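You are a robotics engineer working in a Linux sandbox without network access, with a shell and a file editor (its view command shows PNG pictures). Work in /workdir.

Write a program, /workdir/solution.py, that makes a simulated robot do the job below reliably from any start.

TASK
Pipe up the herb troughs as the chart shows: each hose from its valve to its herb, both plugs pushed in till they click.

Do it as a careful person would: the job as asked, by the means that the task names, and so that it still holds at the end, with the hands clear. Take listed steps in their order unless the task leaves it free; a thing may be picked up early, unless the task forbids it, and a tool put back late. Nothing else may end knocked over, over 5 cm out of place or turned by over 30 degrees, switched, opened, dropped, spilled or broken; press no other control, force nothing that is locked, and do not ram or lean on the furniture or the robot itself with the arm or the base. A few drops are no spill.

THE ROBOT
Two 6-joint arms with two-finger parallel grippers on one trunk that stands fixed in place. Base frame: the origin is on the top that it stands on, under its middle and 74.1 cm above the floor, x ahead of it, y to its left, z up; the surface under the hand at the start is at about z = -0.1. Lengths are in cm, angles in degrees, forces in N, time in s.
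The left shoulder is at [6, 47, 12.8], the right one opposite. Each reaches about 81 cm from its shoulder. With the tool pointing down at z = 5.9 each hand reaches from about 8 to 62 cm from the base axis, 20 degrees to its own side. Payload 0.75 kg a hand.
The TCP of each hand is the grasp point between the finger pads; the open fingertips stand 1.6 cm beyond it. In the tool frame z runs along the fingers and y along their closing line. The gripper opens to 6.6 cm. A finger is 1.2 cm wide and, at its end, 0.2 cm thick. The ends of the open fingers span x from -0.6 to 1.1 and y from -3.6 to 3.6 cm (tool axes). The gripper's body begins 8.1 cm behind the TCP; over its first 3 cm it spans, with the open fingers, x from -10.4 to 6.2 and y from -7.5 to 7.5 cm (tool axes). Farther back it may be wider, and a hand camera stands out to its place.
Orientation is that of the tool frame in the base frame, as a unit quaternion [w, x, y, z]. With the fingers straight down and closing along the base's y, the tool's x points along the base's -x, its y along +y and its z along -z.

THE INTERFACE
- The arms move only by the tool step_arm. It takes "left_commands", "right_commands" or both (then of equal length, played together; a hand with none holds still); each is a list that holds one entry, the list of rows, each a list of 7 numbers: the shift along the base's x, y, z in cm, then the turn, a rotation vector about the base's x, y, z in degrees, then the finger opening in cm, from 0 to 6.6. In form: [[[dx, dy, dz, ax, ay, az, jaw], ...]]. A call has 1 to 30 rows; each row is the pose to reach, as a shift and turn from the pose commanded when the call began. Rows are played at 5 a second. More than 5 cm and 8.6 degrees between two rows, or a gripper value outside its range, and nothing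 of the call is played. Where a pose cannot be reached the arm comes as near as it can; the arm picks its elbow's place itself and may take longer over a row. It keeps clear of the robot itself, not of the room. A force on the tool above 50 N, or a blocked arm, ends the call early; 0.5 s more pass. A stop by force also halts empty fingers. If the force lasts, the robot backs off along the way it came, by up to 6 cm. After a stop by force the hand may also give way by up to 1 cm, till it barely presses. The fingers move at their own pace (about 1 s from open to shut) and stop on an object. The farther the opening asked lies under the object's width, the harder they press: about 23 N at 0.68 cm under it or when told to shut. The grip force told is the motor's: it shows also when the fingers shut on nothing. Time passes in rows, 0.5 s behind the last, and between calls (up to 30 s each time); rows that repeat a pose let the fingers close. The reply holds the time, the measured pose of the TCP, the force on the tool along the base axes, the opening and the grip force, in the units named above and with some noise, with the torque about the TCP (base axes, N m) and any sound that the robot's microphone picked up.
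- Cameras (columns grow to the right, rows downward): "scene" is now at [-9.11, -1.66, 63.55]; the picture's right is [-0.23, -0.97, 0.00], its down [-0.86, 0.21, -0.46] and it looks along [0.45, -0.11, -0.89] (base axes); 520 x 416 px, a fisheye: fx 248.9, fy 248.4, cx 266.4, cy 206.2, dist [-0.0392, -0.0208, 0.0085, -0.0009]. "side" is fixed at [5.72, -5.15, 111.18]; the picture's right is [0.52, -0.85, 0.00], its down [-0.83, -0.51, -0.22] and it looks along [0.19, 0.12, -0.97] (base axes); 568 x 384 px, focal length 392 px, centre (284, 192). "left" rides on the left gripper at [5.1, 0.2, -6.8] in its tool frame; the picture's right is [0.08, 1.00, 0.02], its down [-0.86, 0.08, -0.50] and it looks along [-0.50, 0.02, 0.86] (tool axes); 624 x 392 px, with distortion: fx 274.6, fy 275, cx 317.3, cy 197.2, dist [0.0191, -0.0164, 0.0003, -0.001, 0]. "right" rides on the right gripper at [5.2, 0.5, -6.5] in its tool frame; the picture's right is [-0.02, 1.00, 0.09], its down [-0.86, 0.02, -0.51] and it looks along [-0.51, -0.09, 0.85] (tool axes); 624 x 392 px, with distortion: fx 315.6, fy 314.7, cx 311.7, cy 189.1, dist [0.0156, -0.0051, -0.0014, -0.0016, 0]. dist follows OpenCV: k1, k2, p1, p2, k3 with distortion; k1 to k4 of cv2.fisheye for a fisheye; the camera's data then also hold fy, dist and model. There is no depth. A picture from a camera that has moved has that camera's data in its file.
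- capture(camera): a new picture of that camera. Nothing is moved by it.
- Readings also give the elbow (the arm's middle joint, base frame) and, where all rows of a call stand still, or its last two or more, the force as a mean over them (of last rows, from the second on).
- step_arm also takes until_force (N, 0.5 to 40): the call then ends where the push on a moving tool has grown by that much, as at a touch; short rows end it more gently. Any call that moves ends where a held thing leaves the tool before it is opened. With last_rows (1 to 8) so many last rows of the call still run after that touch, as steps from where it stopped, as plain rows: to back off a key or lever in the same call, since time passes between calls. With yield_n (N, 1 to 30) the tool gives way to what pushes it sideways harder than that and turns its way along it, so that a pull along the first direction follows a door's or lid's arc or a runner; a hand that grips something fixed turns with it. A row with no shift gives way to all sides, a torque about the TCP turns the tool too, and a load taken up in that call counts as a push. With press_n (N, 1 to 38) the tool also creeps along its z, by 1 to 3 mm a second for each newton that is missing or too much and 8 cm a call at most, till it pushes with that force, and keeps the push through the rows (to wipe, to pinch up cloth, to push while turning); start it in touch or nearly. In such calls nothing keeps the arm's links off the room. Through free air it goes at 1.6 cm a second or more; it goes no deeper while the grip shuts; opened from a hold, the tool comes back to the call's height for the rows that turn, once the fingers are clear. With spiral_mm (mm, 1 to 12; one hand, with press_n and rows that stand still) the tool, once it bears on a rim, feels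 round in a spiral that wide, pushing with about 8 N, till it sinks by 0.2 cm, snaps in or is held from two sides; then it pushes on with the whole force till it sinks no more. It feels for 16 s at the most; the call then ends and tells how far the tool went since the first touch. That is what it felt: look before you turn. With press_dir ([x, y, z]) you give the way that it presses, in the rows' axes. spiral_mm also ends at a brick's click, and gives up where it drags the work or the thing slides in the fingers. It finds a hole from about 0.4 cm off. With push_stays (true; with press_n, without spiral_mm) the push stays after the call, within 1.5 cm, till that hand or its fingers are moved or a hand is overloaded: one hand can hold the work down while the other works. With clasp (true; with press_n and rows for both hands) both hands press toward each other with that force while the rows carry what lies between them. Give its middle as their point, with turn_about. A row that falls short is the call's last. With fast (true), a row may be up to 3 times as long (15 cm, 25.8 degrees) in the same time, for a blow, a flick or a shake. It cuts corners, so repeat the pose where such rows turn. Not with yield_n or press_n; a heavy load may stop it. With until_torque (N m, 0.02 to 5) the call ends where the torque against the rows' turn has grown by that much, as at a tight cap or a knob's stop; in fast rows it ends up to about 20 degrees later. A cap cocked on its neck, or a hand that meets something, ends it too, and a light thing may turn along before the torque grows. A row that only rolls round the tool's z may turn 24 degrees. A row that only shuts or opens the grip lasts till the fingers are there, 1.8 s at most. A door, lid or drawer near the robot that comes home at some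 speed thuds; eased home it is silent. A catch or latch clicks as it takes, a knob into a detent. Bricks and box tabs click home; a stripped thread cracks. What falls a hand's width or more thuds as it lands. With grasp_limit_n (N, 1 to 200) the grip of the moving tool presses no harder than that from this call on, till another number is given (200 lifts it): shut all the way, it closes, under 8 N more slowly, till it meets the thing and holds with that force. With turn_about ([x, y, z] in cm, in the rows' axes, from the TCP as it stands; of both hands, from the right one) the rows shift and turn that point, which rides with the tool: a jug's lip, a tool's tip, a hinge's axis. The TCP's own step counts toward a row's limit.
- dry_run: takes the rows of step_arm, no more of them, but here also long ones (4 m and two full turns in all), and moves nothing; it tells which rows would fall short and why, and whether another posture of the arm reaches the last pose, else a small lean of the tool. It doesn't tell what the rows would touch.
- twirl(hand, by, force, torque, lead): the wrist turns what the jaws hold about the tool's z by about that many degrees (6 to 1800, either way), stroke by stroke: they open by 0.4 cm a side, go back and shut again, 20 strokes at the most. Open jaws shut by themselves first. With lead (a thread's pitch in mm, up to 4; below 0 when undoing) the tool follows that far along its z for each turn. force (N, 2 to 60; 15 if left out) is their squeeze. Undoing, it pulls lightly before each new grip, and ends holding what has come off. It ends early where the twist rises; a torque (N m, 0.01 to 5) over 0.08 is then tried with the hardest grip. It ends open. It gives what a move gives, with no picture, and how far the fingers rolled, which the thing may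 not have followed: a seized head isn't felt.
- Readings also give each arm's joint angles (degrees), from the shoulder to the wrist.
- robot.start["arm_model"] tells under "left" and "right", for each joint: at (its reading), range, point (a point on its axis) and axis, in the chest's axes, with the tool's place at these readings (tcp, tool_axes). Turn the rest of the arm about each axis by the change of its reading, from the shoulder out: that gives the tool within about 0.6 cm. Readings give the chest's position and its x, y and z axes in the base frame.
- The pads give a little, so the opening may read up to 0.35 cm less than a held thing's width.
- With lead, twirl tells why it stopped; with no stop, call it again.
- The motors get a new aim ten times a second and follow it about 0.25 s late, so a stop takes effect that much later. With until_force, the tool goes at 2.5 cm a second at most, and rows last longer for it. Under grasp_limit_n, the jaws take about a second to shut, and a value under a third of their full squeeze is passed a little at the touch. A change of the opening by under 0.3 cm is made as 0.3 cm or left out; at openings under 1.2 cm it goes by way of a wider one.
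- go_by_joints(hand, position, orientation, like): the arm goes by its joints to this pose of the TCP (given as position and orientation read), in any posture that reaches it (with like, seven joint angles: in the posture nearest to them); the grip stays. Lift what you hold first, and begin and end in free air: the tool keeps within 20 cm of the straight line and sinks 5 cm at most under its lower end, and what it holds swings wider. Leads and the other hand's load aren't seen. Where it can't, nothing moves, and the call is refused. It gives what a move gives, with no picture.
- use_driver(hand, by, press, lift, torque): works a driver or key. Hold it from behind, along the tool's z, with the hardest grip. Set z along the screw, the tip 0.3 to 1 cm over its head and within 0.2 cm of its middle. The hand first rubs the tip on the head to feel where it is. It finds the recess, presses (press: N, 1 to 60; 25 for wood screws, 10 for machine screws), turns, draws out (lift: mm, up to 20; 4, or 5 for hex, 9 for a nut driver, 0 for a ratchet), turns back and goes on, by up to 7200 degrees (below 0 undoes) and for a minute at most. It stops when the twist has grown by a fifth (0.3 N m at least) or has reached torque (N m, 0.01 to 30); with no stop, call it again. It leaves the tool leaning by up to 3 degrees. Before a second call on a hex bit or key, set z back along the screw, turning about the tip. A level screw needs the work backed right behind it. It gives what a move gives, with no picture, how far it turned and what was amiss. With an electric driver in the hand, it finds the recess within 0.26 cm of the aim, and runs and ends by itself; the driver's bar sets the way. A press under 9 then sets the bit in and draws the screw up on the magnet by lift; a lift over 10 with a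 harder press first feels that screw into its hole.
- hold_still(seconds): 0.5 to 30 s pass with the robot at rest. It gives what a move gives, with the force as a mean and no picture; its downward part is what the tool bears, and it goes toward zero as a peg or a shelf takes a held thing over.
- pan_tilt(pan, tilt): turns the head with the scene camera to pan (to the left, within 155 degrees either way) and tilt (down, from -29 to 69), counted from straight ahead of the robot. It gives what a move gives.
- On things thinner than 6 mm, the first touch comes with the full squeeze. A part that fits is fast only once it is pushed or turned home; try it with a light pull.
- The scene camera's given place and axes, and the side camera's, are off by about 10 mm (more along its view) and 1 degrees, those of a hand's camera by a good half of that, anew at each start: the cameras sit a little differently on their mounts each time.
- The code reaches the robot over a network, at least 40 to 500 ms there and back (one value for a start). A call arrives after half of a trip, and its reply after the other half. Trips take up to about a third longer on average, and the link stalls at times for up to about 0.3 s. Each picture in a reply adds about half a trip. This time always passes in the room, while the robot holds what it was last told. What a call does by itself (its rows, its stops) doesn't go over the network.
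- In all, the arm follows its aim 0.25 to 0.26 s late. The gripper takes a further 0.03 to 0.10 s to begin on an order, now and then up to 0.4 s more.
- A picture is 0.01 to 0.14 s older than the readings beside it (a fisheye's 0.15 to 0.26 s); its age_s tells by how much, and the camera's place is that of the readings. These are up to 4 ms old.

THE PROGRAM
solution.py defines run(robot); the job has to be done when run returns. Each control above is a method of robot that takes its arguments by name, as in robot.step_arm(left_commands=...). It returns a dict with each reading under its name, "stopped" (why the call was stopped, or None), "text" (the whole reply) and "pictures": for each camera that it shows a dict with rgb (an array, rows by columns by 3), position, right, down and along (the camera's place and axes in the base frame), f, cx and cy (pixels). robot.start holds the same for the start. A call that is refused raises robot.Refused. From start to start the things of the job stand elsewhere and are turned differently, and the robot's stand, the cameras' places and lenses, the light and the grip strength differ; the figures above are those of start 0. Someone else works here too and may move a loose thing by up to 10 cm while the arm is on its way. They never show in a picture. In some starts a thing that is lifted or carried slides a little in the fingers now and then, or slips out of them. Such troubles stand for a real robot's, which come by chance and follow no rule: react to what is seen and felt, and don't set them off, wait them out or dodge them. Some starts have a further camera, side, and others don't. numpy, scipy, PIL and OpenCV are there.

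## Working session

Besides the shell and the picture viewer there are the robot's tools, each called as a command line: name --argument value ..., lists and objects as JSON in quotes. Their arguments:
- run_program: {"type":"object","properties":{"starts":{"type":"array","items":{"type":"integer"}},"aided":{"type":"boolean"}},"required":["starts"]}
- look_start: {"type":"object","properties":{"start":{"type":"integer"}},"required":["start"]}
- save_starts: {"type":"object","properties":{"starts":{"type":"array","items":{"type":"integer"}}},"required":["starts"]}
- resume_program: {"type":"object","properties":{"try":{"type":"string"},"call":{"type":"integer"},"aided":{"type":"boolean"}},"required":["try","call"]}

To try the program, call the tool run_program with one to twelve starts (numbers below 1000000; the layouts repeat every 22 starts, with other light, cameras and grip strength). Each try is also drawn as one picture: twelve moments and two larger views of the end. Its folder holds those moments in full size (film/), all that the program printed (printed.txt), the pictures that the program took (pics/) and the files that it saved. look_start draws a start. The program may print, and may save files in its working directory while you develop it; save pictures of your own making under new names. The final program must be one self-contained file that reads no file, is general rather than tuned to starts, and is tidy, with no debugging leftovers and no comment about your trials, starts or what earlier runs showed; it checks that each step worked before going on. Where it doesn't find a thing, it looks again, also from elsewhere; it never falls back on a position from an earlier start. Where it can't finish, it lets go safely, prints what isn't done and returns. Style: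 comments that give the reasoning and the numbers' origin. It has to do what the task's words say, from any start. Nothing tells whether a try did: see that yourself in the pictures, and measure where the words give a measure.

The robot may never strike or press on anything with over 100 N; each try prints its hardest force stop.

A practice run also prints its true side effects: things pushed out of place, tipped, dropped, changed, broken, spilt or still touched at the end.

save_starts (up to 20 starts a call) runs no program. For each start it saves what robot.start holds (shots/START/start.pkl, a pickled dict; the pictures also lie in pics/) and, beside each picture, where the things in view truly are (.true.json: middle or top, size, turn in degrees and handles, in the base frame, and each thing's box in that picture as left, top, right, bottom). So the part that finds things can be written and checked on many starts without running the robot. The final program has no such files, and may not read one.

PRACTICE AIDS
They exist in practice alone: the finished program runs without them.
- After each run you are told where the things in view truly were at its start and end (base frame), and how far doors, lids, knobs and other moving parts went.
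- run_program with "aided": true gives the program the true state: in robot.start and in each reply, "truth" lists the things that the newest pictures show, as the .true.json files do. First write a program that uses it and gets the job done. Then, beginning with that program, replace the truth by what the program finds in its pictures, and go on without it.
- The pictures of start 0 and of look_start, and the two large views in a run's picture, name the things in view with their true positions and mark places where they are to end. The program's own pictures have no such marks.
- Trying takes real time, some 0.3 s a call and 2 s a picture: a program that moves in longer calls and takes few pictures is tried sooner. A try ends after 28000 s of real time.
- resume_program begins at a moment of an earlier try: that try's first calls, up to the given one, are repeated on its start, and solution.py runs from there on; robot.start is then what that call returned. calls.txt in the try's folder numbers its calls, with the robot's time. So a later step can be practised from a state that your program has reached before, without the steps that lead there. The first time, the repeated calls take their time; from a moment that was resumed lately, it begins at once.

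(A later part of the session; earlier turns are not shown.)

```bash
cd /workdir && cat parts/10_base.py parts/20_arm.py parts/50_plan.py
```

```text
import contextlib
import itertools

import cv2
import numpy as np
from scipy import ndimage
from scipy.optimize import least_squares, linear_sum_assignment
from scipy.spatial.transform import Rotation

# ---------------------------------------------------------------------------
# Dimensions (cm), measured on rectified pictures of the parts. All parts share
# one size factor of a few percent, which is estimated while surveying.
# ---------------------------------------------------------------------------
BODY_R, BODY_HALF = 0.70, 1.28      # the plug's coloured barrel
SPIGOT_R, TIP = 0.25, 2.275         # TIP: barrel's middle to the spigot's end
SLEEVE_R, SLEEVE_END_R = 0.45, 0.33  # the black sleeve, as long as the spigot
HOSE_R = 0.25
SEATED = 0.9                        # how deep the spigot is when it clicks
SOCKET_Z, LABEL_Z = 4.6, 7.08       # above the table, on all three boxes
HOLE_R, DISC_R = 0.29, 1.015        # a socket's hole; the black disc round it on a trough
LABEL_HALF = (2.78, 0.73)
FACE = 4.62                         # a box's middle to its front face

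UP = np.array([0.0, 0.0, 1.0])
SIGNS = np.array([-1.0, 1.0])
TOOL_DOWN = np.diag([-1.0, 1.0, -1.0])
FINGER_END = 1.6                    # fingertips beyond the TCP
JAW_OPEN, JAW = 6.6, 2.4            # JAW: 5 mm beside the barrel; wider jaws scoop up hoses
GENTLY = np.zeros(3)                # the push of a move that may touch something
COLOURS = ("red", "yellow", "blue", "white", "orange")
CAMERA_ERROR = np.array([0.8, 0.8, 1.3, 1.0, 1.0, 1.0])    # cm and degrees, as the robot's data say


class Setback(Exception):
    """A step did not work; the caller makes the hand safe and tries anew."""


def turn(vector):
    """Rotation matrix of a rotation vector in degrees."""
    return cv2.Rodrigues(np.radians(np.asarray(vector, float)))[0]


def turn_of(matrix):
    return np.degrees(Rotation.from_matrix(matrix).as_rotvec())


def square_up(matrix):
    """The rotation nearest to a matrix of rounded axes."""
    u, _, vt = np.linalg.svd(matrix)
    return u @ vt


def norm(v):
    return np.linalg.norm(v, axis=-1)


def unit(v):
    return v / (norm(v)[..., None] + 1e-12)


def ramp(value, low, high):
    return np.clip((value - low) / (high - low), 0, 1)


def cheapest(options):
    """Sorts tuples that begin with a cost, and leaves out the impossible ones."""
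    return sorted((option for option in options if option[0] < np.inf), key=lambda option: option[0])


def wrap(angle):
    return (angle + 180.0) % 360.0 - 180.0


def heading(yaw, pitch=0.0):
    yaw, pitch = np.radians(yaw), np.radians(pitch)
    return np.array([np.cos(yaw) * np.cos(pitch), np.sin(yaw) * np.cos(pitch), np.sin(pitch)])


def yaw_of(v):
    return np.degrees(np.arctan2(v[1], v[0]))


def pitch_of(v):
    return np.degrees(np.arctan2(v[2], norm(v[:2])))


def attitude(yaw, tilt):
    """Tool axes with the fingers closing across yaw and pointing forward by tilt."""
    return turn([0, 0, yaw]) @ turn([0, -tilt, 0]) @ TOOL_DOWN


def between(poses, cm, degrees):
    """Poses after the first, on straight lines through the others, at most that far apart."""
    steps = []
    for (p0, r0), (p1, r1) in zip(poses, poses[1:]):
        shift, spin = np.subtract(p1, p0), turn_of(r1 @ r0.T)
        n = max(1, int(np.ceil(max(norm(shift) / cm, norm(spin) / degrees))))
        steps += [(p0 + shift * k / n, turn(spin * k / n) @ r0) for k in range(1, n + 1)]
    return steps


# ---------------------------------------------------------------------------
# The arms
# ---------------------------------------------------------------------------
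class Chain:
    """Kinematics of one arm, from the robot's own arm model."""

    JOINTS = [0, 1, 3, 4, 5, 6]     # the model's third entry is a locked joint

    def __init__(self, model, chest):
        self.at = np.array(model["at"])[self.JOINTS]
        self.range = np.array(model["range"])[self.JOINTS]
        self.points = np.array(model["point"])[self.JOINTS] + chest
        self.axes = unit(np.array(model["axis"])[self.JOINTS])
        self.tcp = np.array(model["tcp"]) + chest
        self.tool = square_up(np.array(model["tool_axes"]).T)

    def links(self, q):
        """TCP, tool axes, and each joint's point and axis."""
        rot, shift = np.eye(3), np.zeros(3)
        points, axes = np.empty((6, 3)), np.empty((6, 3))
        for k in range(6):
            points[k], axes[k] = rot @ self.points[k] + shift, rot @ self.axes[k]
            rot = rot @ turn(self.axes[k] * (q[k] - self.at[k]))
            shift = points[k] - rot @ self.points[k]
        return rot @ self.tcp + shift, rot @ self.tool, points, axes

    def pose(self, q):
        return self.links(q)[:2]

    def solve(self, p, rot, q):
        """Joint angles near q that give the pose, or None if there are none."""
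        q = np.array(q, float)
        for _ in range(25):
            tcp, tool, points, axes = self.links(q)
            error = np.r_[p - tcp, np.degrees(cv2.Rodrigues(rot @ tool.T)[0].ravel())]
            if abs(error).max() < 2e-3:
                return q
            jac = np.vstack([np.radians(np.cross(axes, tcp - points).T), axes.T])
            step = np.linalg.solve(jac.T @ jac + 1e-5 * np.eye(6), jac.T @ error)
            q += step * min(1.0, 25.0 / abs(step).max())
        return None

    def follow(self, q, poses):
        """Joint angles for a run of poses that starts near q, or None."""
        track = []
        for p, rot in poses:
            q = self.solve(p, rot, q)
            if q is None:
                return None
            track.append(q)
        return np.array(track)

    def allows(self, track, margin):
        """Whether there is a track, and it keeps so many degrees from the joints' ends."""
        return track is not None and ((track > self.range[:, 0] + margin) & (track < self.range[:, 1] - margin)).all()


class Friction:
    """Learns by how much each joint's command has to lead the joint.

    A joint only moves once its command leads it by a friction angle, over a
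    degree at the shoulder, and it sags with its load by as much again: each is
    a centimetre at the fingers. One Kalman filter per joint fits
    lead = way * (a + b * load) + c * load + d to every move that is made.
    """

    # Starting values (degrees) from stepping each joint to and fro.
    STICK = np.array([0.15, 1.1, 0.4, 0.12, 0.15, 0.05])
    SAG = np.array([0.0, 0.6, 0.5, 0.0, 0.0, 0.0])

    def __init__(self, chain):
        self.chain = chain
        self.state = np.c_[self.STICK, np.zeros(6), self.SAG, np.zeros(6)]
        self.cov = np.array([np.diag(np.square([0.3 * k, 0.3 * k, 0.6, 0.2])) for k in self.STICK])

    def terms(self, q, way):
        _, _, points, axes = self.chain.links(q)
        load = np.cross(axes, points[5] - points)[:, 2] / 50.0    # about 1 at full stretch
        return np.c_[way, way * abs(load), load, np.ones(6)]

    def lead(self, q, way):
        return (self.terms(q, way) * self.state).sum(axis=1)

    def learn(self, q, way, lead, usable, travel):
        for j, h in enumerate(self.terms(q, way)):
            self.cov[j, 3, 3] += 0.05 ** 2 + (0.01 * travel) ** 2
            if usable[j]:
                gain = self.cov[j] @ h / (h @ self.cov[j] @ h + 0.12 ** 2)
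                self.state[j] += gain * np.clip(lead[j] - h @ self.state[j], -1.5, 1.5)
                self.cov[j] -= np.outer(gain, h @ self.cov[j])


class Arm:
    """Moves one soft arm and keeps its latest readings.

    The fingers are up to 1.5 cm and 6 degrees from where the motors say. That is
    modelled as an error in each joint: a fixed part, and a part that wanders
    with the posture. Both are learnt from what the hand's camera sees.
    """

    ROW_CM, ROW_DEG, ROWS = 4.8, 8.3, 30    # within step_arm's 5 cm, 8.6 deg, 30 rows
    STIFFNESS = np.array([270, 270, 270, 90, 90, 40])   # N cm per degree, with the fingers pinned
    WANDER = np.array([0.2, 0.3, 0.3, 0.6, 0.6, 0.6])   # degrees: a few mm each at the fingers

    def __init__(self, robot, name, belief):
        self.robot, self.name, self.belief = robot, name, belief
        self.side = 1 if name == "left" else -1
        self.chain = Chain(robot.start["arm_model"][name], np.array(robot.start["chest position"]))
        self.friction = Friction(self.chain)
        self.offsets = belief.add(0, [1.0, 0.7, 0.7, 3.0, 3.0, 3.0])
        self.wander = belief.add(0, self.WANDER)
        self.mount = belief.add(0, 0.6 * CAMERA_ERROR)
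        self.way = np.zeros(6)      # the way each joint was last turned
        self.heard_click, self.table_colour = False, None
        self.q_read = np.array(robot.start[name + "_joint angles"], float)[Chain.JOINTS]
        self.read(robot.start)
        p, rot = self.aim = self.chain.pose(self.q_read)
        place, axes = camera_pose(robot.start["pictures"][name])
        self.camera = ((place - p) @ rot, rot.T @ axes)     # in the tool's frame
        self.jaw = min(self.opening, JAW_OPEN)

    @property
    def q(self):
        return self.q_read + self.belief.x[self.offsets] + self.belief.x[self.wander]

    def pose(self):
        return self.chain.pose(self.q)

    def read(self, reply):
        w, x, y, z = reply[self.name + "_orientation"]
        self.note_pose(np.array(reply[self.name + "_position"]), Rotation.from_quat([x, y, z, w]).as_matrix(),
                       np.array(reply[self.name + "_joint angles"], float)[Chain.JOINTS])
        self.opening = reply[self.name + "_opening"]
        self.heard_click |= any(sound in str(reply.get("heard")) for sound in ("snap", "click"))

    def note_pose(self, p, rot, near):
        # The pose is told more finely than the joint angles, so refine them by it.
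        q = self.chain.solve(p, rot, near)
        q = near if q is None else q
        self.belief.fade(self.wander, np.exp(-(0.1 + abs(q - self.q_read).max()) / 60), self.WANDER)
        self.q_read = q

    def look(self):
        picture = self.robot.capture(camera=self.name)["pictures"][self.name]
        # The arm may have crept since its last reply; the camera's place tells.
        place, axes = camera_pose(picture)
        rot = axes @ self.camera[1].T
        self.note_pose(place - rot @ self.camera[0], rot, self.q_read)
        view = View(picture, self.belief, self.mount, self)
        if self.table_colour is None:
            self.table_colour = view.table_colour
        Fingers(self).hide(view)
        return view

    def look_wide(self):
        """A picture with the fingers spread, out of the camera's way."""
        self.set_jaw(JAW_OPEN)
        view = self.look()
        self.set_jaw(JAW)
        return view

    def command(self, poses, rest=2):
        """Commands straight lines through the poses (as the motors count), then rests."""
        rows = between([self.aim, *poses], self.ROW_CM, self.ROW_DEG)
        rows += [(rows or [self.aim])[-1]] * rest
        while rows:
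            p0, r0 = self.aim
            # A row's turn counts from the call's start and must stay under half a turn.
            part = list(itertools.takewhile(lambda row: norm(turn_of(row[1] @ r0.T)) < 150, rows[:self.ROWS]))
            rows = rows[len(part):]
            table = [[*map(float, p - p0), *map(float, turn_of(r @ r0.T)), float(self.jaw)] for p, r in part]
            reply = self.robot.step_arm(**{self.name + "_commands": [table]})
            self.read(reply)
            self.aim = part[-1]
            if reply["stopped"]:
                self.aim = self.chain.pose(self.q_read)
                raise Setback(f"the {self.name} arm {reply['stopped']}")
            if any("out of reach" in key for key in reply):
                # The command now stands where the arm got to; how far beyond is not told.
                self.aim = self.chain.pose(self.q_read + self.friction.lead(self.q_read, self.way))
                raise Setback(f"the {self.name} arm fell short of a pose")

    def anchor(self):
        """Sets the commanded pose to a known one: step_arm only takes changes."""
        x, y, z, w = Rotation.from_matrix(self.aim[1]).as_quat()
        like = np.insert(self.q_read, 2, 0.0)
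        self.read(self.robot.go_by_joints(hand=self.name, position=self.aim[0].tolist(),
                                          orientation=[w, x, y, z], like=like.tolist()))

    def move(self, p, rot, via=(), pace=1.0, push=None):
        """Goes to a pose, allowing for the joints' errors and friction.
        push is a force (N) to exert meanwhile. It is None in free air, and only
        such moves tell anything about the friction."""
        start = self.q_read
        track = self.chain.follow(self.q, between([self.pose(), *via, (p, rot)], 3.0 * pace, 6.0 * pace))
        if not self.chain.allows(track, 2):
            raise Setback(f"a pose is out of the {self.name} arm's reach")
        track = track - (self.q - start)
        rows = []
        for before, q in zip([start, *track], track):
            way, self.way = self.way, np.where(abs(q - before) < 0.03, self.way, np.sign(q - before))
            lead = self.friction.lead(q, self.way)
            if push is not None:
                # Just aiming deeper would push away from the shoulder, as the arm is
                # seven times stiffer that way than across; so each joint gets its share.
                tcp, _, points, joint_axes = self.chain.links(q)
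                lead += np.cross(joint_axes, tcp - points) @ push / self.STIFFNESS
            if pace < 1 and (way != self.way).sum() > bool(rows):
                # Joints that turn back take up their lead first, or the wrist would run ahead.
                rows.append(self.chain.pose(before + lead))
            rows.append(self.chain.pose(q + lead))
        self.command(rows)
        if push is None:
            seen = q + lead - self.q_read
            usable = (self.way * (self.q_read - start) > 0.1) | (self.way * (seen - lead) > 0)
            self.friction.learn(self.q_read, self.way, seen, usable, abs(q - start)[:3].max())

    def settle(self, p, rot):
        """Goes to a pose, and corrects till it is within a millimetre."""
        for _ in range(3):
            at, axes = self.pose()
            if norm(at - p) < 0.1 and norm(turn_of(axes @ rot.T)) < 1.5:
                break
            self.move(p, rot, pace=0.3)

    def set_jaw(self, jaw):
        self.jaw = jaw
        self.command([], rest=4)


# ---------------------------------------------------------------------------
# Choosing postures and ways that keep clear of the room
# ---------------------------------------------------------------------------
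# Balls (x, y, z, radius; tool frame) that cover the nearly shut fingers, and the
# hand: the fingers' rail, motor, camera, the bracket opposite it, and the wrist.
FINGERS = np.array([[x * front, y * side, z, r] for front in (1, -1) for side in (1, -1) for x, y, z, r in
                    [(0.2, 1.1, 1.1, 0.5), (0.5, 1.5, -0.7, 0.8), (0.8, 2.0, -2.4, 1.15),
                     (1.0, 2.5, -4.4, 1.6), (1.0, 3.0, -6.4, 2.0)]])
HAND = np.array([[0, 5.3, -9, 2.9], [0, -5.3, -9, 2.9], [0, 0, -11, 3.5], [5.3, 0, -7.6, 1.7],
                 [-6.5, 0, -11.5, 2.7], [-9.5, 0, -12, 3.0], [0, 0, -15, 3.5], [0, 0, -19, 4.3]])
PADDING = 0.4                           # by about so much the hand's balls are too large
CARRY = 3.0     # a carried plug's height above the sockets


def backed(p, rot, by=4.0):
    """A hand's pose, drawn back along its fingers."""
    return p - by * rot[:, 2], rot


def grip_pose(place, yaw, tilt, roll=0.0, pitch=0.0):
    """The hand's pose for a plug. The fingertips reach down to half a millimetre
    above its underside, and the pads cross it a little ahead of its middle,
    which leaves the spigot less leverage to tip it in the grip."""
    sin, cos = np.sin(np.radians(tilt)), np.cos(np.radians(tilt))
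    height = FINGER_END * cos + max(0.6 * sin, -0.4 * sin) - BODY_R + 0.05
    axes = turn([0, 0, yaw]) @ turn([0, -pitch, 0]) @ turn([roll, 0, 0])
    return place + axes @ [0.25 - height * sin / cos, 0, height], axes @ attitude(0, tilt)


class Planner:
    """Rates postures, and finds ways between them."""

    def __init__(self, boxes, chart, plug):
        self.boxes, self.chart, self.plug = boxes, chart, plug

    def obstacles(self):
        """Origins, axes, lower and upper corners of the blocks to keep out of."""
        origin, axes = self.chart.frame()
        level = origin, turn([0, 0, yaw_of(axes[:, 0])])
        # The chart stands in the middle of a niche 122 cm wide, on two feet.
        blocks = [((origin, axes), cuboid([-0.3, 30], 22 * SIGNS, [-0.7, 31])),
                  (level, cuboid([14, 40], [-70, 70], [-20, 90])),
                  ((np.zeros(3), np.eye(3)), cuboid([-12, 5], [-5, 5], [-5, 75]))]      # the robot's post
        for side in (1, -1):
            blocks += [(level, cuboid([-90, 40], [60 * side, 90 * side], [-20, 90])),
                       (level, cuboid([-1.5, 14], [16 * side, 18.5 * side], [-20, -11]))]
        for box in self.boxes:
            plugs = [cuboid([-FACE - 3.4, -FACE], y + 0.6 * SIGNS, SOCKET_Z + 0.6 * SIGNS) for y in box.filled]
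            blocks += [((box.frame()[0], turn([0, 0, box.yaw])), part * box.belief.size) for part in box.bulk + plugs]
        return [np.array(column) for column in zip(*[(*frame, c.min(axis=0), c.max(axis=0)) for frame, c in blocks])]

    def gaps(self, points):
        origins, axes, low, high = self.obstacles()
        local = np.einsum("nbi,bij->nbj", points[:, None] - origins, axes)
        return norm(local - np.clip(local, low, high)).min(axis=1)

    def clearance(self, arm, track, margin=0.0, load=()):
        """The least room, less the margin, that the fingers with their load
        (more balls) have along a track, and that the rest of the arm has."""
        balls, centres = np.vstack([*load, FINGERS, HAND]), []
        for q in track:
            tcp, tool, joints, _ = arm.chain.links(q)
            centres.append(np.vstack([tcp + balls[:, :3] @ tool.T, np.linspace(joints[4], joints[2], 6)]))
        centres, hand = np.array(centres), slice(len(balls) - len(HAND), len(balls))
        gaps = self.gaps(centres.reshape(-1, 3)).reshape(len(track), -1) - np.reshape(margin, (-1, 1))
        # The robot keeps the hand out of a drum round the arm's foot (sounded with dry_run).
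        aside, above = norm(centres[:, hand, :2] - arm.chain.points[0, :2]), centres[:, hand, 2]
        drum = np.hypot(np.maximum(aside - 13, 0), np.maximum(above - 11.5, 0))
        gaps[:, hand] = np.min([gaps[:, hand], drum, above - arm.belief.table], axis=0)
        room = gaps.min(axis=0) - np.r_[balls[:, 3], np.full(5, 3.5), 6.0]      # forearm and elbow
        return room[:hand.start].min(), room[hand.start:].min()

    def strain(self, arm, track):
        """0 for easy postures, a few units for awkward ones, inf for impossible ones."""
        if not arm.chain.allows(track, 6):
            return np.inf
        fingers, hand = self.clearance(arm, track)
        stretch = max(norm(arm.chain.links(q)[2][4] - arm.chain.points[1]) for q in track)
        if fingers < 0 or hand < -PADDING or stretch > 59.7:    # the wrist gets 60.6 cm from the shoulder
            return np.inf
        straight_wrist = ramp(abs(track[:, 4]).min(), 22, 4)    # there its rolling joints must spin
        return (2 * ramp(hand, 1.5, 0) + 2 * ramp(hand, 0, -PADDING) + 2 * ramp(stretch, 56, 60)
                + 4 * straight_wrist ** 2 + ramp(abs(track[:, 3]).max(), 100, 170))

    def rate(self, arm, poses):
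        """The strain of a short run of poses, in the posture with the wrist bent down."""
        shoulder, (p, rot) = arm.chain.points[0], poses[0]
        swing = wrap(yaw_of(p - 20 * rot[:, 2] - shoulder) - yaw_of(arm.chain.tcp - shoulder))
        q = arm.chain.at + [swing * arm.chain.axes[0, 2], 0, 0, 0, 0, 0]
        lead_in = arm.chain.follow(q, between([arm.chain.pose(q), poses[0]], 15, 25))
        if lead_in is None:
            return np.inf
        return self.strain(arm, arm.chain.follow(wrap(lead_in[-1]), poses))

    def route(self, arm, goal):
        """Poses to pass on the way to the goal: none if the straight line is
        free, else the shortest detour. Height counts double, since lifting a
        plug drags its hose about. None if there is no way."""
        (p0, r0), (p1, r1) = arm.pose(), goal
        halfway = turn(turn_of(r1 @ r0.T) / 2) @ r0
        middles = (p0 + p1) / 2 + cuboid([6, 0, -6, -12, -20], [-16, -8, 0, 8, 16], [0, 6, 13])
        detour = norm(middles - p0) + norm(middles - p1) + middles[:, 2]
        middles = middles[np.argsort(detour)]
        high = [np.r_[p[:2], max(p[2], 22.0)] for p in (p0, p1)]
        options = [[], *([(middle, halfway)] for middle in middles), [(high[0], r0), (high[1], r1)],
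                   [(high[0], r0), ((high[0] + high[1]) / 2, attitude(0, 0)), (high[1], r1)]]
        load = ()
        if self.plug.arm is arm:
            load = np.c_[(self.plug.world(cuboid([-2, 0.7, 2], [0], [0])) - p0) @ r0, [0.4, 0.7, 0.2]]
        ways = []
        for via in options:
            poses = between([(p0, r0), *via, goal], 3.0, 6.0)
            track = arm.chain.follow(arm.q, poses)
            if not arm.chain.allows(track, 5) or abs(np.diff([arm.q, *track], axis=0)).max() > 35:
                continue
            # A moving arm strays by a centimetre or two. The first step is
            # excused: the hand may start close to something.
            first = int(len(track) > 1)
            stray = [0.25 * max(min(norm(p - p0) - 3, norm(p - p1)), 0) for p, _ in poses[first:]]
            for margin in (0.0, 0.6, 1.4, 2.9):
                fingers, hand = self.clearance(arm, track[first:], np.minimum(stray, margin), load)
                if fingers < 0 or hand < -PADDING:
                    break
                ways.append((margin, via))
            else:
                return via
        return max(ways, key=lambda way: way[0], default=(0, None))[1]

    def go(self, arm, goal):
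        via = self.route(arm, goal)
        if via is None:
            raise Setback(f"the {arm.name} arm finds no free way")
        arm.move(*goal, via=via)
```

```bash
cd /workdir && cat parts/30_view.py
```

```text
# ---------------------------------------------------------------------------
# Pictures, and learning from the outlines in them
# ---------------------------------------------------------------------------
class Belief:
    """One Kalman filter for all that is uncertain: the errors of the joints and
    cameras, the table's height, the parts' size and where the things are."""

    def __init__(self):
        self.x, self.cov = np.zeros(0), np.zeros((0, 0))
        self.room = self.add([-0.3, 1.0], [0.7, 0.025])

    @property
    def table(self):
        return self.x[self.room[0]]

    @property
    def size(self):
        return self.x[self.room[1]]

    def add(self, values, sigma):
        index = len(self.x) + np.arange(len(sigma))
        self.x, self.cov = np.pad(self.x, (0, len(index))), np.pad(self.cov, (0, len(index)))
        self.reset(index, values, sigma)
        return index

    def reset(self, index, values, sigma):
        self.x[index] = values
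        self.cov[index] = self.cov[:, index] = 0
        self.loosen(index, sigma)

    def loosen(self, index, sigma):
        self.cov[index, index] += np.square(sigma)

    def fade(self, index, keep, sigma):
        self.x[index] *= keep
        self.cov[index] *= keep
        self.cov[:, index] *= keep
        self.loosen(index, sigma * np.sqrt(1 - keep ** 2))


def camera_pose(picture):
    axes = np.array([picture["right"], picture["down"], picture["along"]], float).T
    return np.array(picture["position"], float), square_up(axes)


class View:
    """A picture with its camera, which rides on an arm if one is given."""

    def __init__(self, picture, belief, mount, arm=None):
        self.belief, self.mount, self.arm = belief, mount, arm
        self.index = np.r_[mount, arm.offsets, arm.wander] if arm else mount
        self.given = arm.camera if arm else camera_pose(picture)
        self.f = np.array([picture["f"], picture.get("fy", picture["f"])], float)
        self.centre = np.array([picture["cx"], picture["cy"]], float)
        self.dist = np.array(picture.get("dist", np.zeros(5)), float)
        self.fisheye = picture.get("model") == "fisheye"
        self.place()
        raw = np.asarray(picture["rgb"], np.float32)
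        self.table_colour = self.find_table_colour(raw)
        self.rgb = raw / self.table_colour      # this takes out exposure and colour cast
        self.grey = self.rgb.mean(axis=2)
        self.masks = colour_masks(blur(self.rgb, 0.5 if self.fisheye else 1.0))
        self.hidden = np.zeros(self.grey.shape, bool)       # where the robot hides the room

    def find_table_colour(self, raw):
        """The table is what most of the pale pixels show that look steeply down."""
        uv = np.mgrid[4:raw.shape[1]:8, 4:raw.shape[0]:8].reshape(2, -1).T
        rgb, rays = raw[uv[:, 1], uv[:, 0]], self.rays(uv)
        table = (rays[:, 2] < -0.6) & ((rays[:, 0] > 0.2) | bool(self.arm))
        known = self.arm and self.arm.table_colour
        if known is None:
            table &= (rgb.min(axis=1) > 0.4 * rgb.max(axis=1)) & (rgb.max(axis=1) > 50) & (rgb[:, 0] > 0.75 * rgb[:, 1])
            return np.median(rgb[table] if table.any() else rgb, axis=0)
        # Close up little of it shows, and that in the hand's shadow, about half as bright.
        share = rgb / known
        table &= share.min(axis=1) > np.maximum(0.72 * share.max(axis=1), 0.3)
        return np.median(rgb[table], axis=0) if table.sum() > 100 else 0.45 * known

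    def place(self):
        """Puts the camera where the belief has it; rot's columns are right, down and along."""
        (p, rot), error = self.given, self.belief.x[self.mount]
        hand, axes = self.arm.pose() if self.arm else (np.zeros(3), np.eye(3))
        self.p, self.rot = hand + axes @ (p + rot @ error[:3]), axes @ rot @ turn(error[3:])

    def project(self, points):
        c = (np.asarray(points, float) - self.p) @ self.rot
        xy = c[..., :2] / np.maximum(c[..., 2:], 0.1)
        r2, k = (xy ** 2).sum(axis=-1, keepdims=True), self.dist
        if self.fisheye:
            r = np.sqrt(r2) + 1e-9
            t = np.arctan(r)
            xy = xy * t * (1 + k[0] * t ** 2 + k[1] * t ** 4 + k[2] * t ** 6 + k[3] * t ** 8) / r
        else:
            r2 = np.minimum(r2, 3.0)    # beyond the picture the polynomial would fold back
            shear = np.clip(xy, -2, 2) @ k[[3, 2]]
            xy = xy * (1 + k[0] * r2 + k[1] * r2 ** 2 + k[4] * r2 ** 3 + 2 * shear[..., None]) + r2 * k[[3, 2]]
        return xy * self.f + self.centre

    def rays(self, pixels):
        matrix = np.array([[self.f[0], 0, self.centre[0]], [0, self.f[1], self.centre[1]], [0, 0, 1]])
        undistort = cv2.fisheye.undistortPoints if self.fisheye else cv2.undistortPoints
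        xy = undistort(np.array(pixels, float).reshape(-1, 1, 2), matrix, self.dist).reshape(-1, 2)
        return unit(np.c_[xy, np.ones(len(xy))] @ self.rot.T)

    def on_level(self, pixels, z):
        rays = self.rays(pixels)
        return self.p + rays * ((z - self.p[2]) / np.minimum(rays[:, 2:], -1e-3))

    def sample(self, image, points):
        return pixels_at(image, self.project(points))

    def fill(self, points, grow=0):
        """Mask of the points' convex hull in the picture."""
        mask = np.zeros(self.grey.shape, np.uint8)
        corners = np.clip(self.project(points), -20000, 20000).round().astype(np.int32)
        cv2.fillConvexPoly(mask, cv2.convexHull(corners), 1)
        return widen(mask, grow)


def pixels_at(image, uv):
    """The image at subpixel places, zero outside it."""
    image, uv = np.asarray(image, np.float32), np.asarray(uv, np.float32)
    rows = uv.reshape(uv.shape[0] if uv.ndim > 2 else 1, -1, 2)
    return cv2.remap(image, rows, None, cv2.INTER_LINEAR).reshape(uv.shape[:-1] + image.shape[2:])


def widen(mask, by):
    disc = cv2.getStructuringElement(cv2.MORPH_ELLIPSE, (2 * by + 1, 2 * by + 1))
    return cv2.dilate(mask.astype(np.uint8), disc) > 0


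def blur(image, sigma):
    return cv2.GaussianBlur(np.asarray(image, np.float32), (0, 0), sigma)


def blobs(mask, least):
    """The pixels (column, row) of each patch of a mask, the largest first."""
    count, labels = cv2.connectedComponents(mask.astype(np.uint8))
    areas = np.bincount(labels.ravel())
    return [np.argwhere(labels == k)[:, ::-1] for k in np.argsort(-areas) if k and areas[k] >= least]


def colour_masks(rgb):
    """Sorts pixels by colour, the table being (1, 1, 1). The limits lie in the
    gaps between the parts' clusters of hue and saturation."""
    hue, saturation, value = np.moveaxis(cv2.cvtColor(rgb, cv2.COLOR_RGB2HSV), -1, 0)
    hue = (hue + 60) % 360 - 60
    strong = (saturation > 0.42) & (value > 0.16)
    warm = strong & (hue > -22) & (hue < 33)
    red = rgb[..., 1] < 0.36 * rgb[..., 0]
    return {"red": warm & (red | (hue < 6)),
            "orange": warm & ~red & (hue >= 6),
            "yellow": strong & (hue >= 33) & (hue < 65),
            "blue": strong & (hue > 205) & (hue < 240) & (saturation > 0.5),
            "white": (saturation < 0.42) & (rgb[..., 2] > 0.45) & (rgb[..., 2] > 0.9 * value),
            "clay": warm,
            "black": value < 0.25,
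            "green": (hue > 112) & (hue < 185) & (saturation > 0.18) & (value > 0.08) & (value < 1.0)}


# Weights of red, green and blue that bring a colour out and are blind to the
# table and its shadows. Being linear, they leave a blurred edge in its place.
TINTS = {"red": (1, -0.5, -0.5), "orange": (1, 0, -1), "yellow": (0.3, 0.7, -1), "blue": (-1, 0, 1),
         "white": (0, 0, 1), "clay": (1, -0.5, -0.5), "green": (-0.8, 1, -0.2)}
TINT, DARK = 0, 1       # the two feature images in which a thing's edges are sought


class Thing:
    """Something whose pose is learnt from its outlines in a picture. A subclass
    gives colour, index (its entries in the belief), frame() and edges()."""

    def world(self, points):
        origin, axes = self.frame()
        return origin + np.asarray(points, float) @ axes.T

    def outline(self, view, feature, corners, count, sign=1, beside=(), before=()):
        """Edge points round a convex part, as rows of place (3), outward normal in
        the picture (2) and feature. The feature falls outward if sign is 1.
        Only points are kept that show beside, or before, the other parts given."""
        corners = np.asarray(corners, float)
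        uv = view.project(self.world(corners)).astype(np.float32)
        ring = cv2.convexHull(uv, returnPoints=False).ravel()
        starts, sides = corners[ring], corners[np.roll(ring, -1)] - corners[ring]
        rays = unit(self.world(starts) - view.p)
        swept = np.r_[0, np.cumsum(norm(np.roll(rays, -1, axis=0) - rays))]
        at = np.interp((np.arange(count) + 0.5) / count * swept[-1], swept, np.arange(len(swept)))
        k = at.astype(int)
        points = starts[k] + sides[k] * (at - k)[:, None]
        uv = view.project(self.world(points))
        normals = unit(view.project(self.world(points + 0.01 * unit(sides[k]))) - uv)[:, ::-1] * [sign, -sign]
        shown = np.ones(count, bool)
        for part in beside:
            shown &= pixels_at(view.fill(self.world(part), 1), uv) < 0.5
        for part in before:
            shown &= pixels_at(view.fill(self.world(part)), uv) > 0.5
        return np.c_[points, normals, np.full(count, feature)][shown]

    def features(self, view):
        """The tint and darkness images, scaled so that a proper edge is a step of 1."""
        own = view.masks[self.colour] & (~view.hidden | self.in_front)
        expected = own & view.fill(self.world(self.edges(view)[:, :3]))
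        own = expected if expected.sum() > 60 else own
        if own.sum() < 20:
            return None
        tint = view.rgb @ np.float32(TINTS[self.colour])
        return np.array([tint / max(np.median(tint[own]), 0.02), -view.grey / np.median(view.grey[own])])


class Fit:
    """Moves a thing and the camera, within what the belief allows, until the
    thing's outlines lie on the picture's edges. The unknowns z are counted in
    the belief's standard deviations."""

    def __init__(self, view, thing, seed=0):
        self.view, self.thing, self.belief = view, thing, view.belief
        self.index = np.r_[view.index, thing.index].astype(int)
        self.prior = self.belief.x[self.index].copy()
        self.root = np.linalg.cholesky(self.belief.cov[np.ix_(self.index, self.index)])
        self.z = np.zeros(len(self.index))
        ahead = (thing.frame()[0] - view.p) @ view.rot[:, 2] > 2
        self.features = thing.features(view) if ahead else None
        self.clear = ~view.hidden | thing.in_front
        self.met = self.seen = 0.0
        if self.features is not None:
            self.search(np.random.default_rng(seed))
            self.refine()
            self.suppose(0 * self.z)

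    def suppose(self, z):
        self.belief.x[self.index] = self.prior + self.root @ z
        self.view.place()

    def linearise(self):
        """The edge points, their pixels, and how these move with z."""
        def pixels(z):
            self.suppose(z)
            return self.view.project(self.thing.world(edges[:, :3]))

        self.suppose(self.z)
        edges = self.thing.edges(self.view)
        moved = np.stack([pixels(self.z + 1e-3 * e) for e in np.eye(len(self.z))], axis=-1)
        uv = pixels(self.z)
        return edges, uv, (moved - uv[..., None]) / 1e-3

    def search(self, rng):
        """Random search that narrows round by round (cross-entropy method). It
        scores poses on edge maps that are smeared as wide as the poses scatter."""
        near = self.clear & widen(self.view.masks[self.thing.colour], 7)
        slopes = [np.dstack(np.gradient(blur(image, 1.0))[::-1] * near) for image in self.features]
        slopes = [np.clip(np.dstack([-slope, slope]) - 0.04, 0, 0.25) for slope in slopes]
        ways, scatter = None, 2.0 * np.eye(6)
        for step in range(16):
            edges, uv, jac = self.linearise()
            inside = (abs(uv / self.view.centre - 1) < 1.1).all(axis=1)
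            if inside.sum() < 8:
                return
            edges, uv, jac = edges[inside], uv[inside], jac[inside]
            if ways is None:    # a rigid thing's picture can change in six ways only
                ways = np.linalg.svd(jac.reshape(-1, len(self.z)), full_matrices=False)[2][:6]
            trials = rng.multivariate_normal(np.zeros(6), scatter, 1500)
            shifts = np.moveaxis(jac @ ways.T @ trials.T, -1, 0)
            spread = np.median(norm(shifts[:100]))
            if spread < 1.5:
                return
            width = 1 + 2 * int(np.clip(0.35 * spread, 1, 25))
            facing = np.maximum(np.c_[edges[:, 3:5], -edges[:, 3:5]], 0)
            score = -0.1 * norm(self.z + trials @ ways) ** 2
            # Print has dark edges too, so the colour leads the first rounds.
            for feature in np.unique(edges[:, 5]).astype(int)[:1 + (step >= 3)]:
                own = edges[:, 5] == feature
                smeared = width * cv2.blur(cv2.blur(slopes[feature], (width, width)), (width, width))
                hits = np.einsum("tnk,nk->tn", pixels_at(smeared, (uv + shifts)[:, own]), facing[own])
                score += np.minimum(hits, 0.7).sum(axis=1)
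            best = trials[np.argsort(-score)[:50]]
            self.z += best[:20].mean(axis=0) @ ways
            scatter = 1.3 * np.cov(best.T)

    def refine(self):
        """Gauss-Newton steps towards the steepest fall across each edge point."""
        for reach in (5, 3, 2):
            edges, uv, jac = self.linearise()
            if len(edges) < 8:
                return
            normals = edges[:, 3:5]
            offsets = np.arange(-reach - 2, reach + 2.01, 0.5)
            track = uv[:, None] + offsets[:, None] * normals[:, None]
            visible = pixels_at(self.clear, track).min(axis=1) > 0.99
            track[..., 1] += edges[:, 5:] * len(self.clear)     # the feature images lie below one another
            # Three tracks side by side even out the grain.
            aside = (normals[:, ::-1] * [1, -1])[:, None]
            profile = np.mean([pixels_at(np.vstack(self.features), track + k * aside) for k in (-1, 0, 1)], axis=0)
            fall = -2 * ndimage.gaussian_filter1d(profile, 1.4, axis=1, order=1)
            k = 3 + (fall * np.exp(-0.5 * (offsets / reach) ** 2))[:, 3:-3].argmax(axis=1)
            low, peak, high = (fall[np.arange(len(k)), k + d] for d in (-1, 0, 1))
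            gap = offsets[k] + 0.5 * np.clip(0.5 * (high - low) / np.maximum(2 * peak - low - high, 1e-6), -1, 1)
            # A sharp unit step falls by about 0.35 a pixel; grain by under 0.03.
            trust = np.clip((peak - 0.03) / 0.09, 0, 1) * visible
            # An edge is good to half a pixel, and the models to half a millimetre.
            slack = np.hypot(0.5, 0.04 * self.view.f[0] / norm(self.thing.world(edges[:, :3]) - self.view.p))
            jac = np.einsum("ni,nij->nj", normals, jac)
            for _ in range(4):
                # Neighbouring points share their errors, so each counts a quarter.
                weight = 0.25 * trust / slack ** 2 / (1 + (2 * gap / (reach * slack)) ** 2)
                self.information = jac.T @ (jac * weight[:, None]) + np.eye(len(self.z))
                step = np.linalg.solve(self.information, jac.T @ (weight * gap) - self.z)
                self.z += step
                gap = gap - jac @ step
        self.seen = visible.sum()
        self.met = ((abs(gap) < 1.5 * slack) & (trust > 0.3)).sum() / max(self.seen, 1)
        self.dev = (edges, uv, gap, trust, visible, slack)

    @property
    def worth(self):
        """The edge points met, less a toll for straining the belief."""
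        return self.met * self.seen - 0.3 * self.z @ self.z

    def values(self, index):
        """What the fit makes of some of the belief's entries."""
        x = self.belief.x.copy()
        x[self.index] = self.prior + self.root @ self.z
        return x[index]

    def accept(self, met=0.5, seen=15):
        """Lets the belief learn from the fit, if that share of that many points was met."""
        if self.met < met or self.seen < seen:
            return False
        gain = np.linalg.solve(self.root, self.belief.cov[self.index]).T
        self.belief.x += gain @ self.z
        self.belief.cov -= gain @ (np.eye(len(self.z)) - np.linalg.inv(self.information)) @ gain.T
        self.belief.cov = (self.belief.cov + self.belief.cov.T) / 2
        self.view.place()
        return True


def best_fit(view, thing):
    """Fits the thing, searching anew while the fit is poor."""
    fits = [Fit(view, thing)]
    while len(fits) < 4 and fits[-1].met < 0.8:
        fits.append(Fit(view, thing, len(fits)))
    return max(fits, key=lambda fit: fit.worth)


def learn(view, thing, met=0.6, seen=15):
    """Tells whether the thing was found; if so, the belief has learnt from it."""
    return best_fit(view, thing).accept(met, seen)
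```

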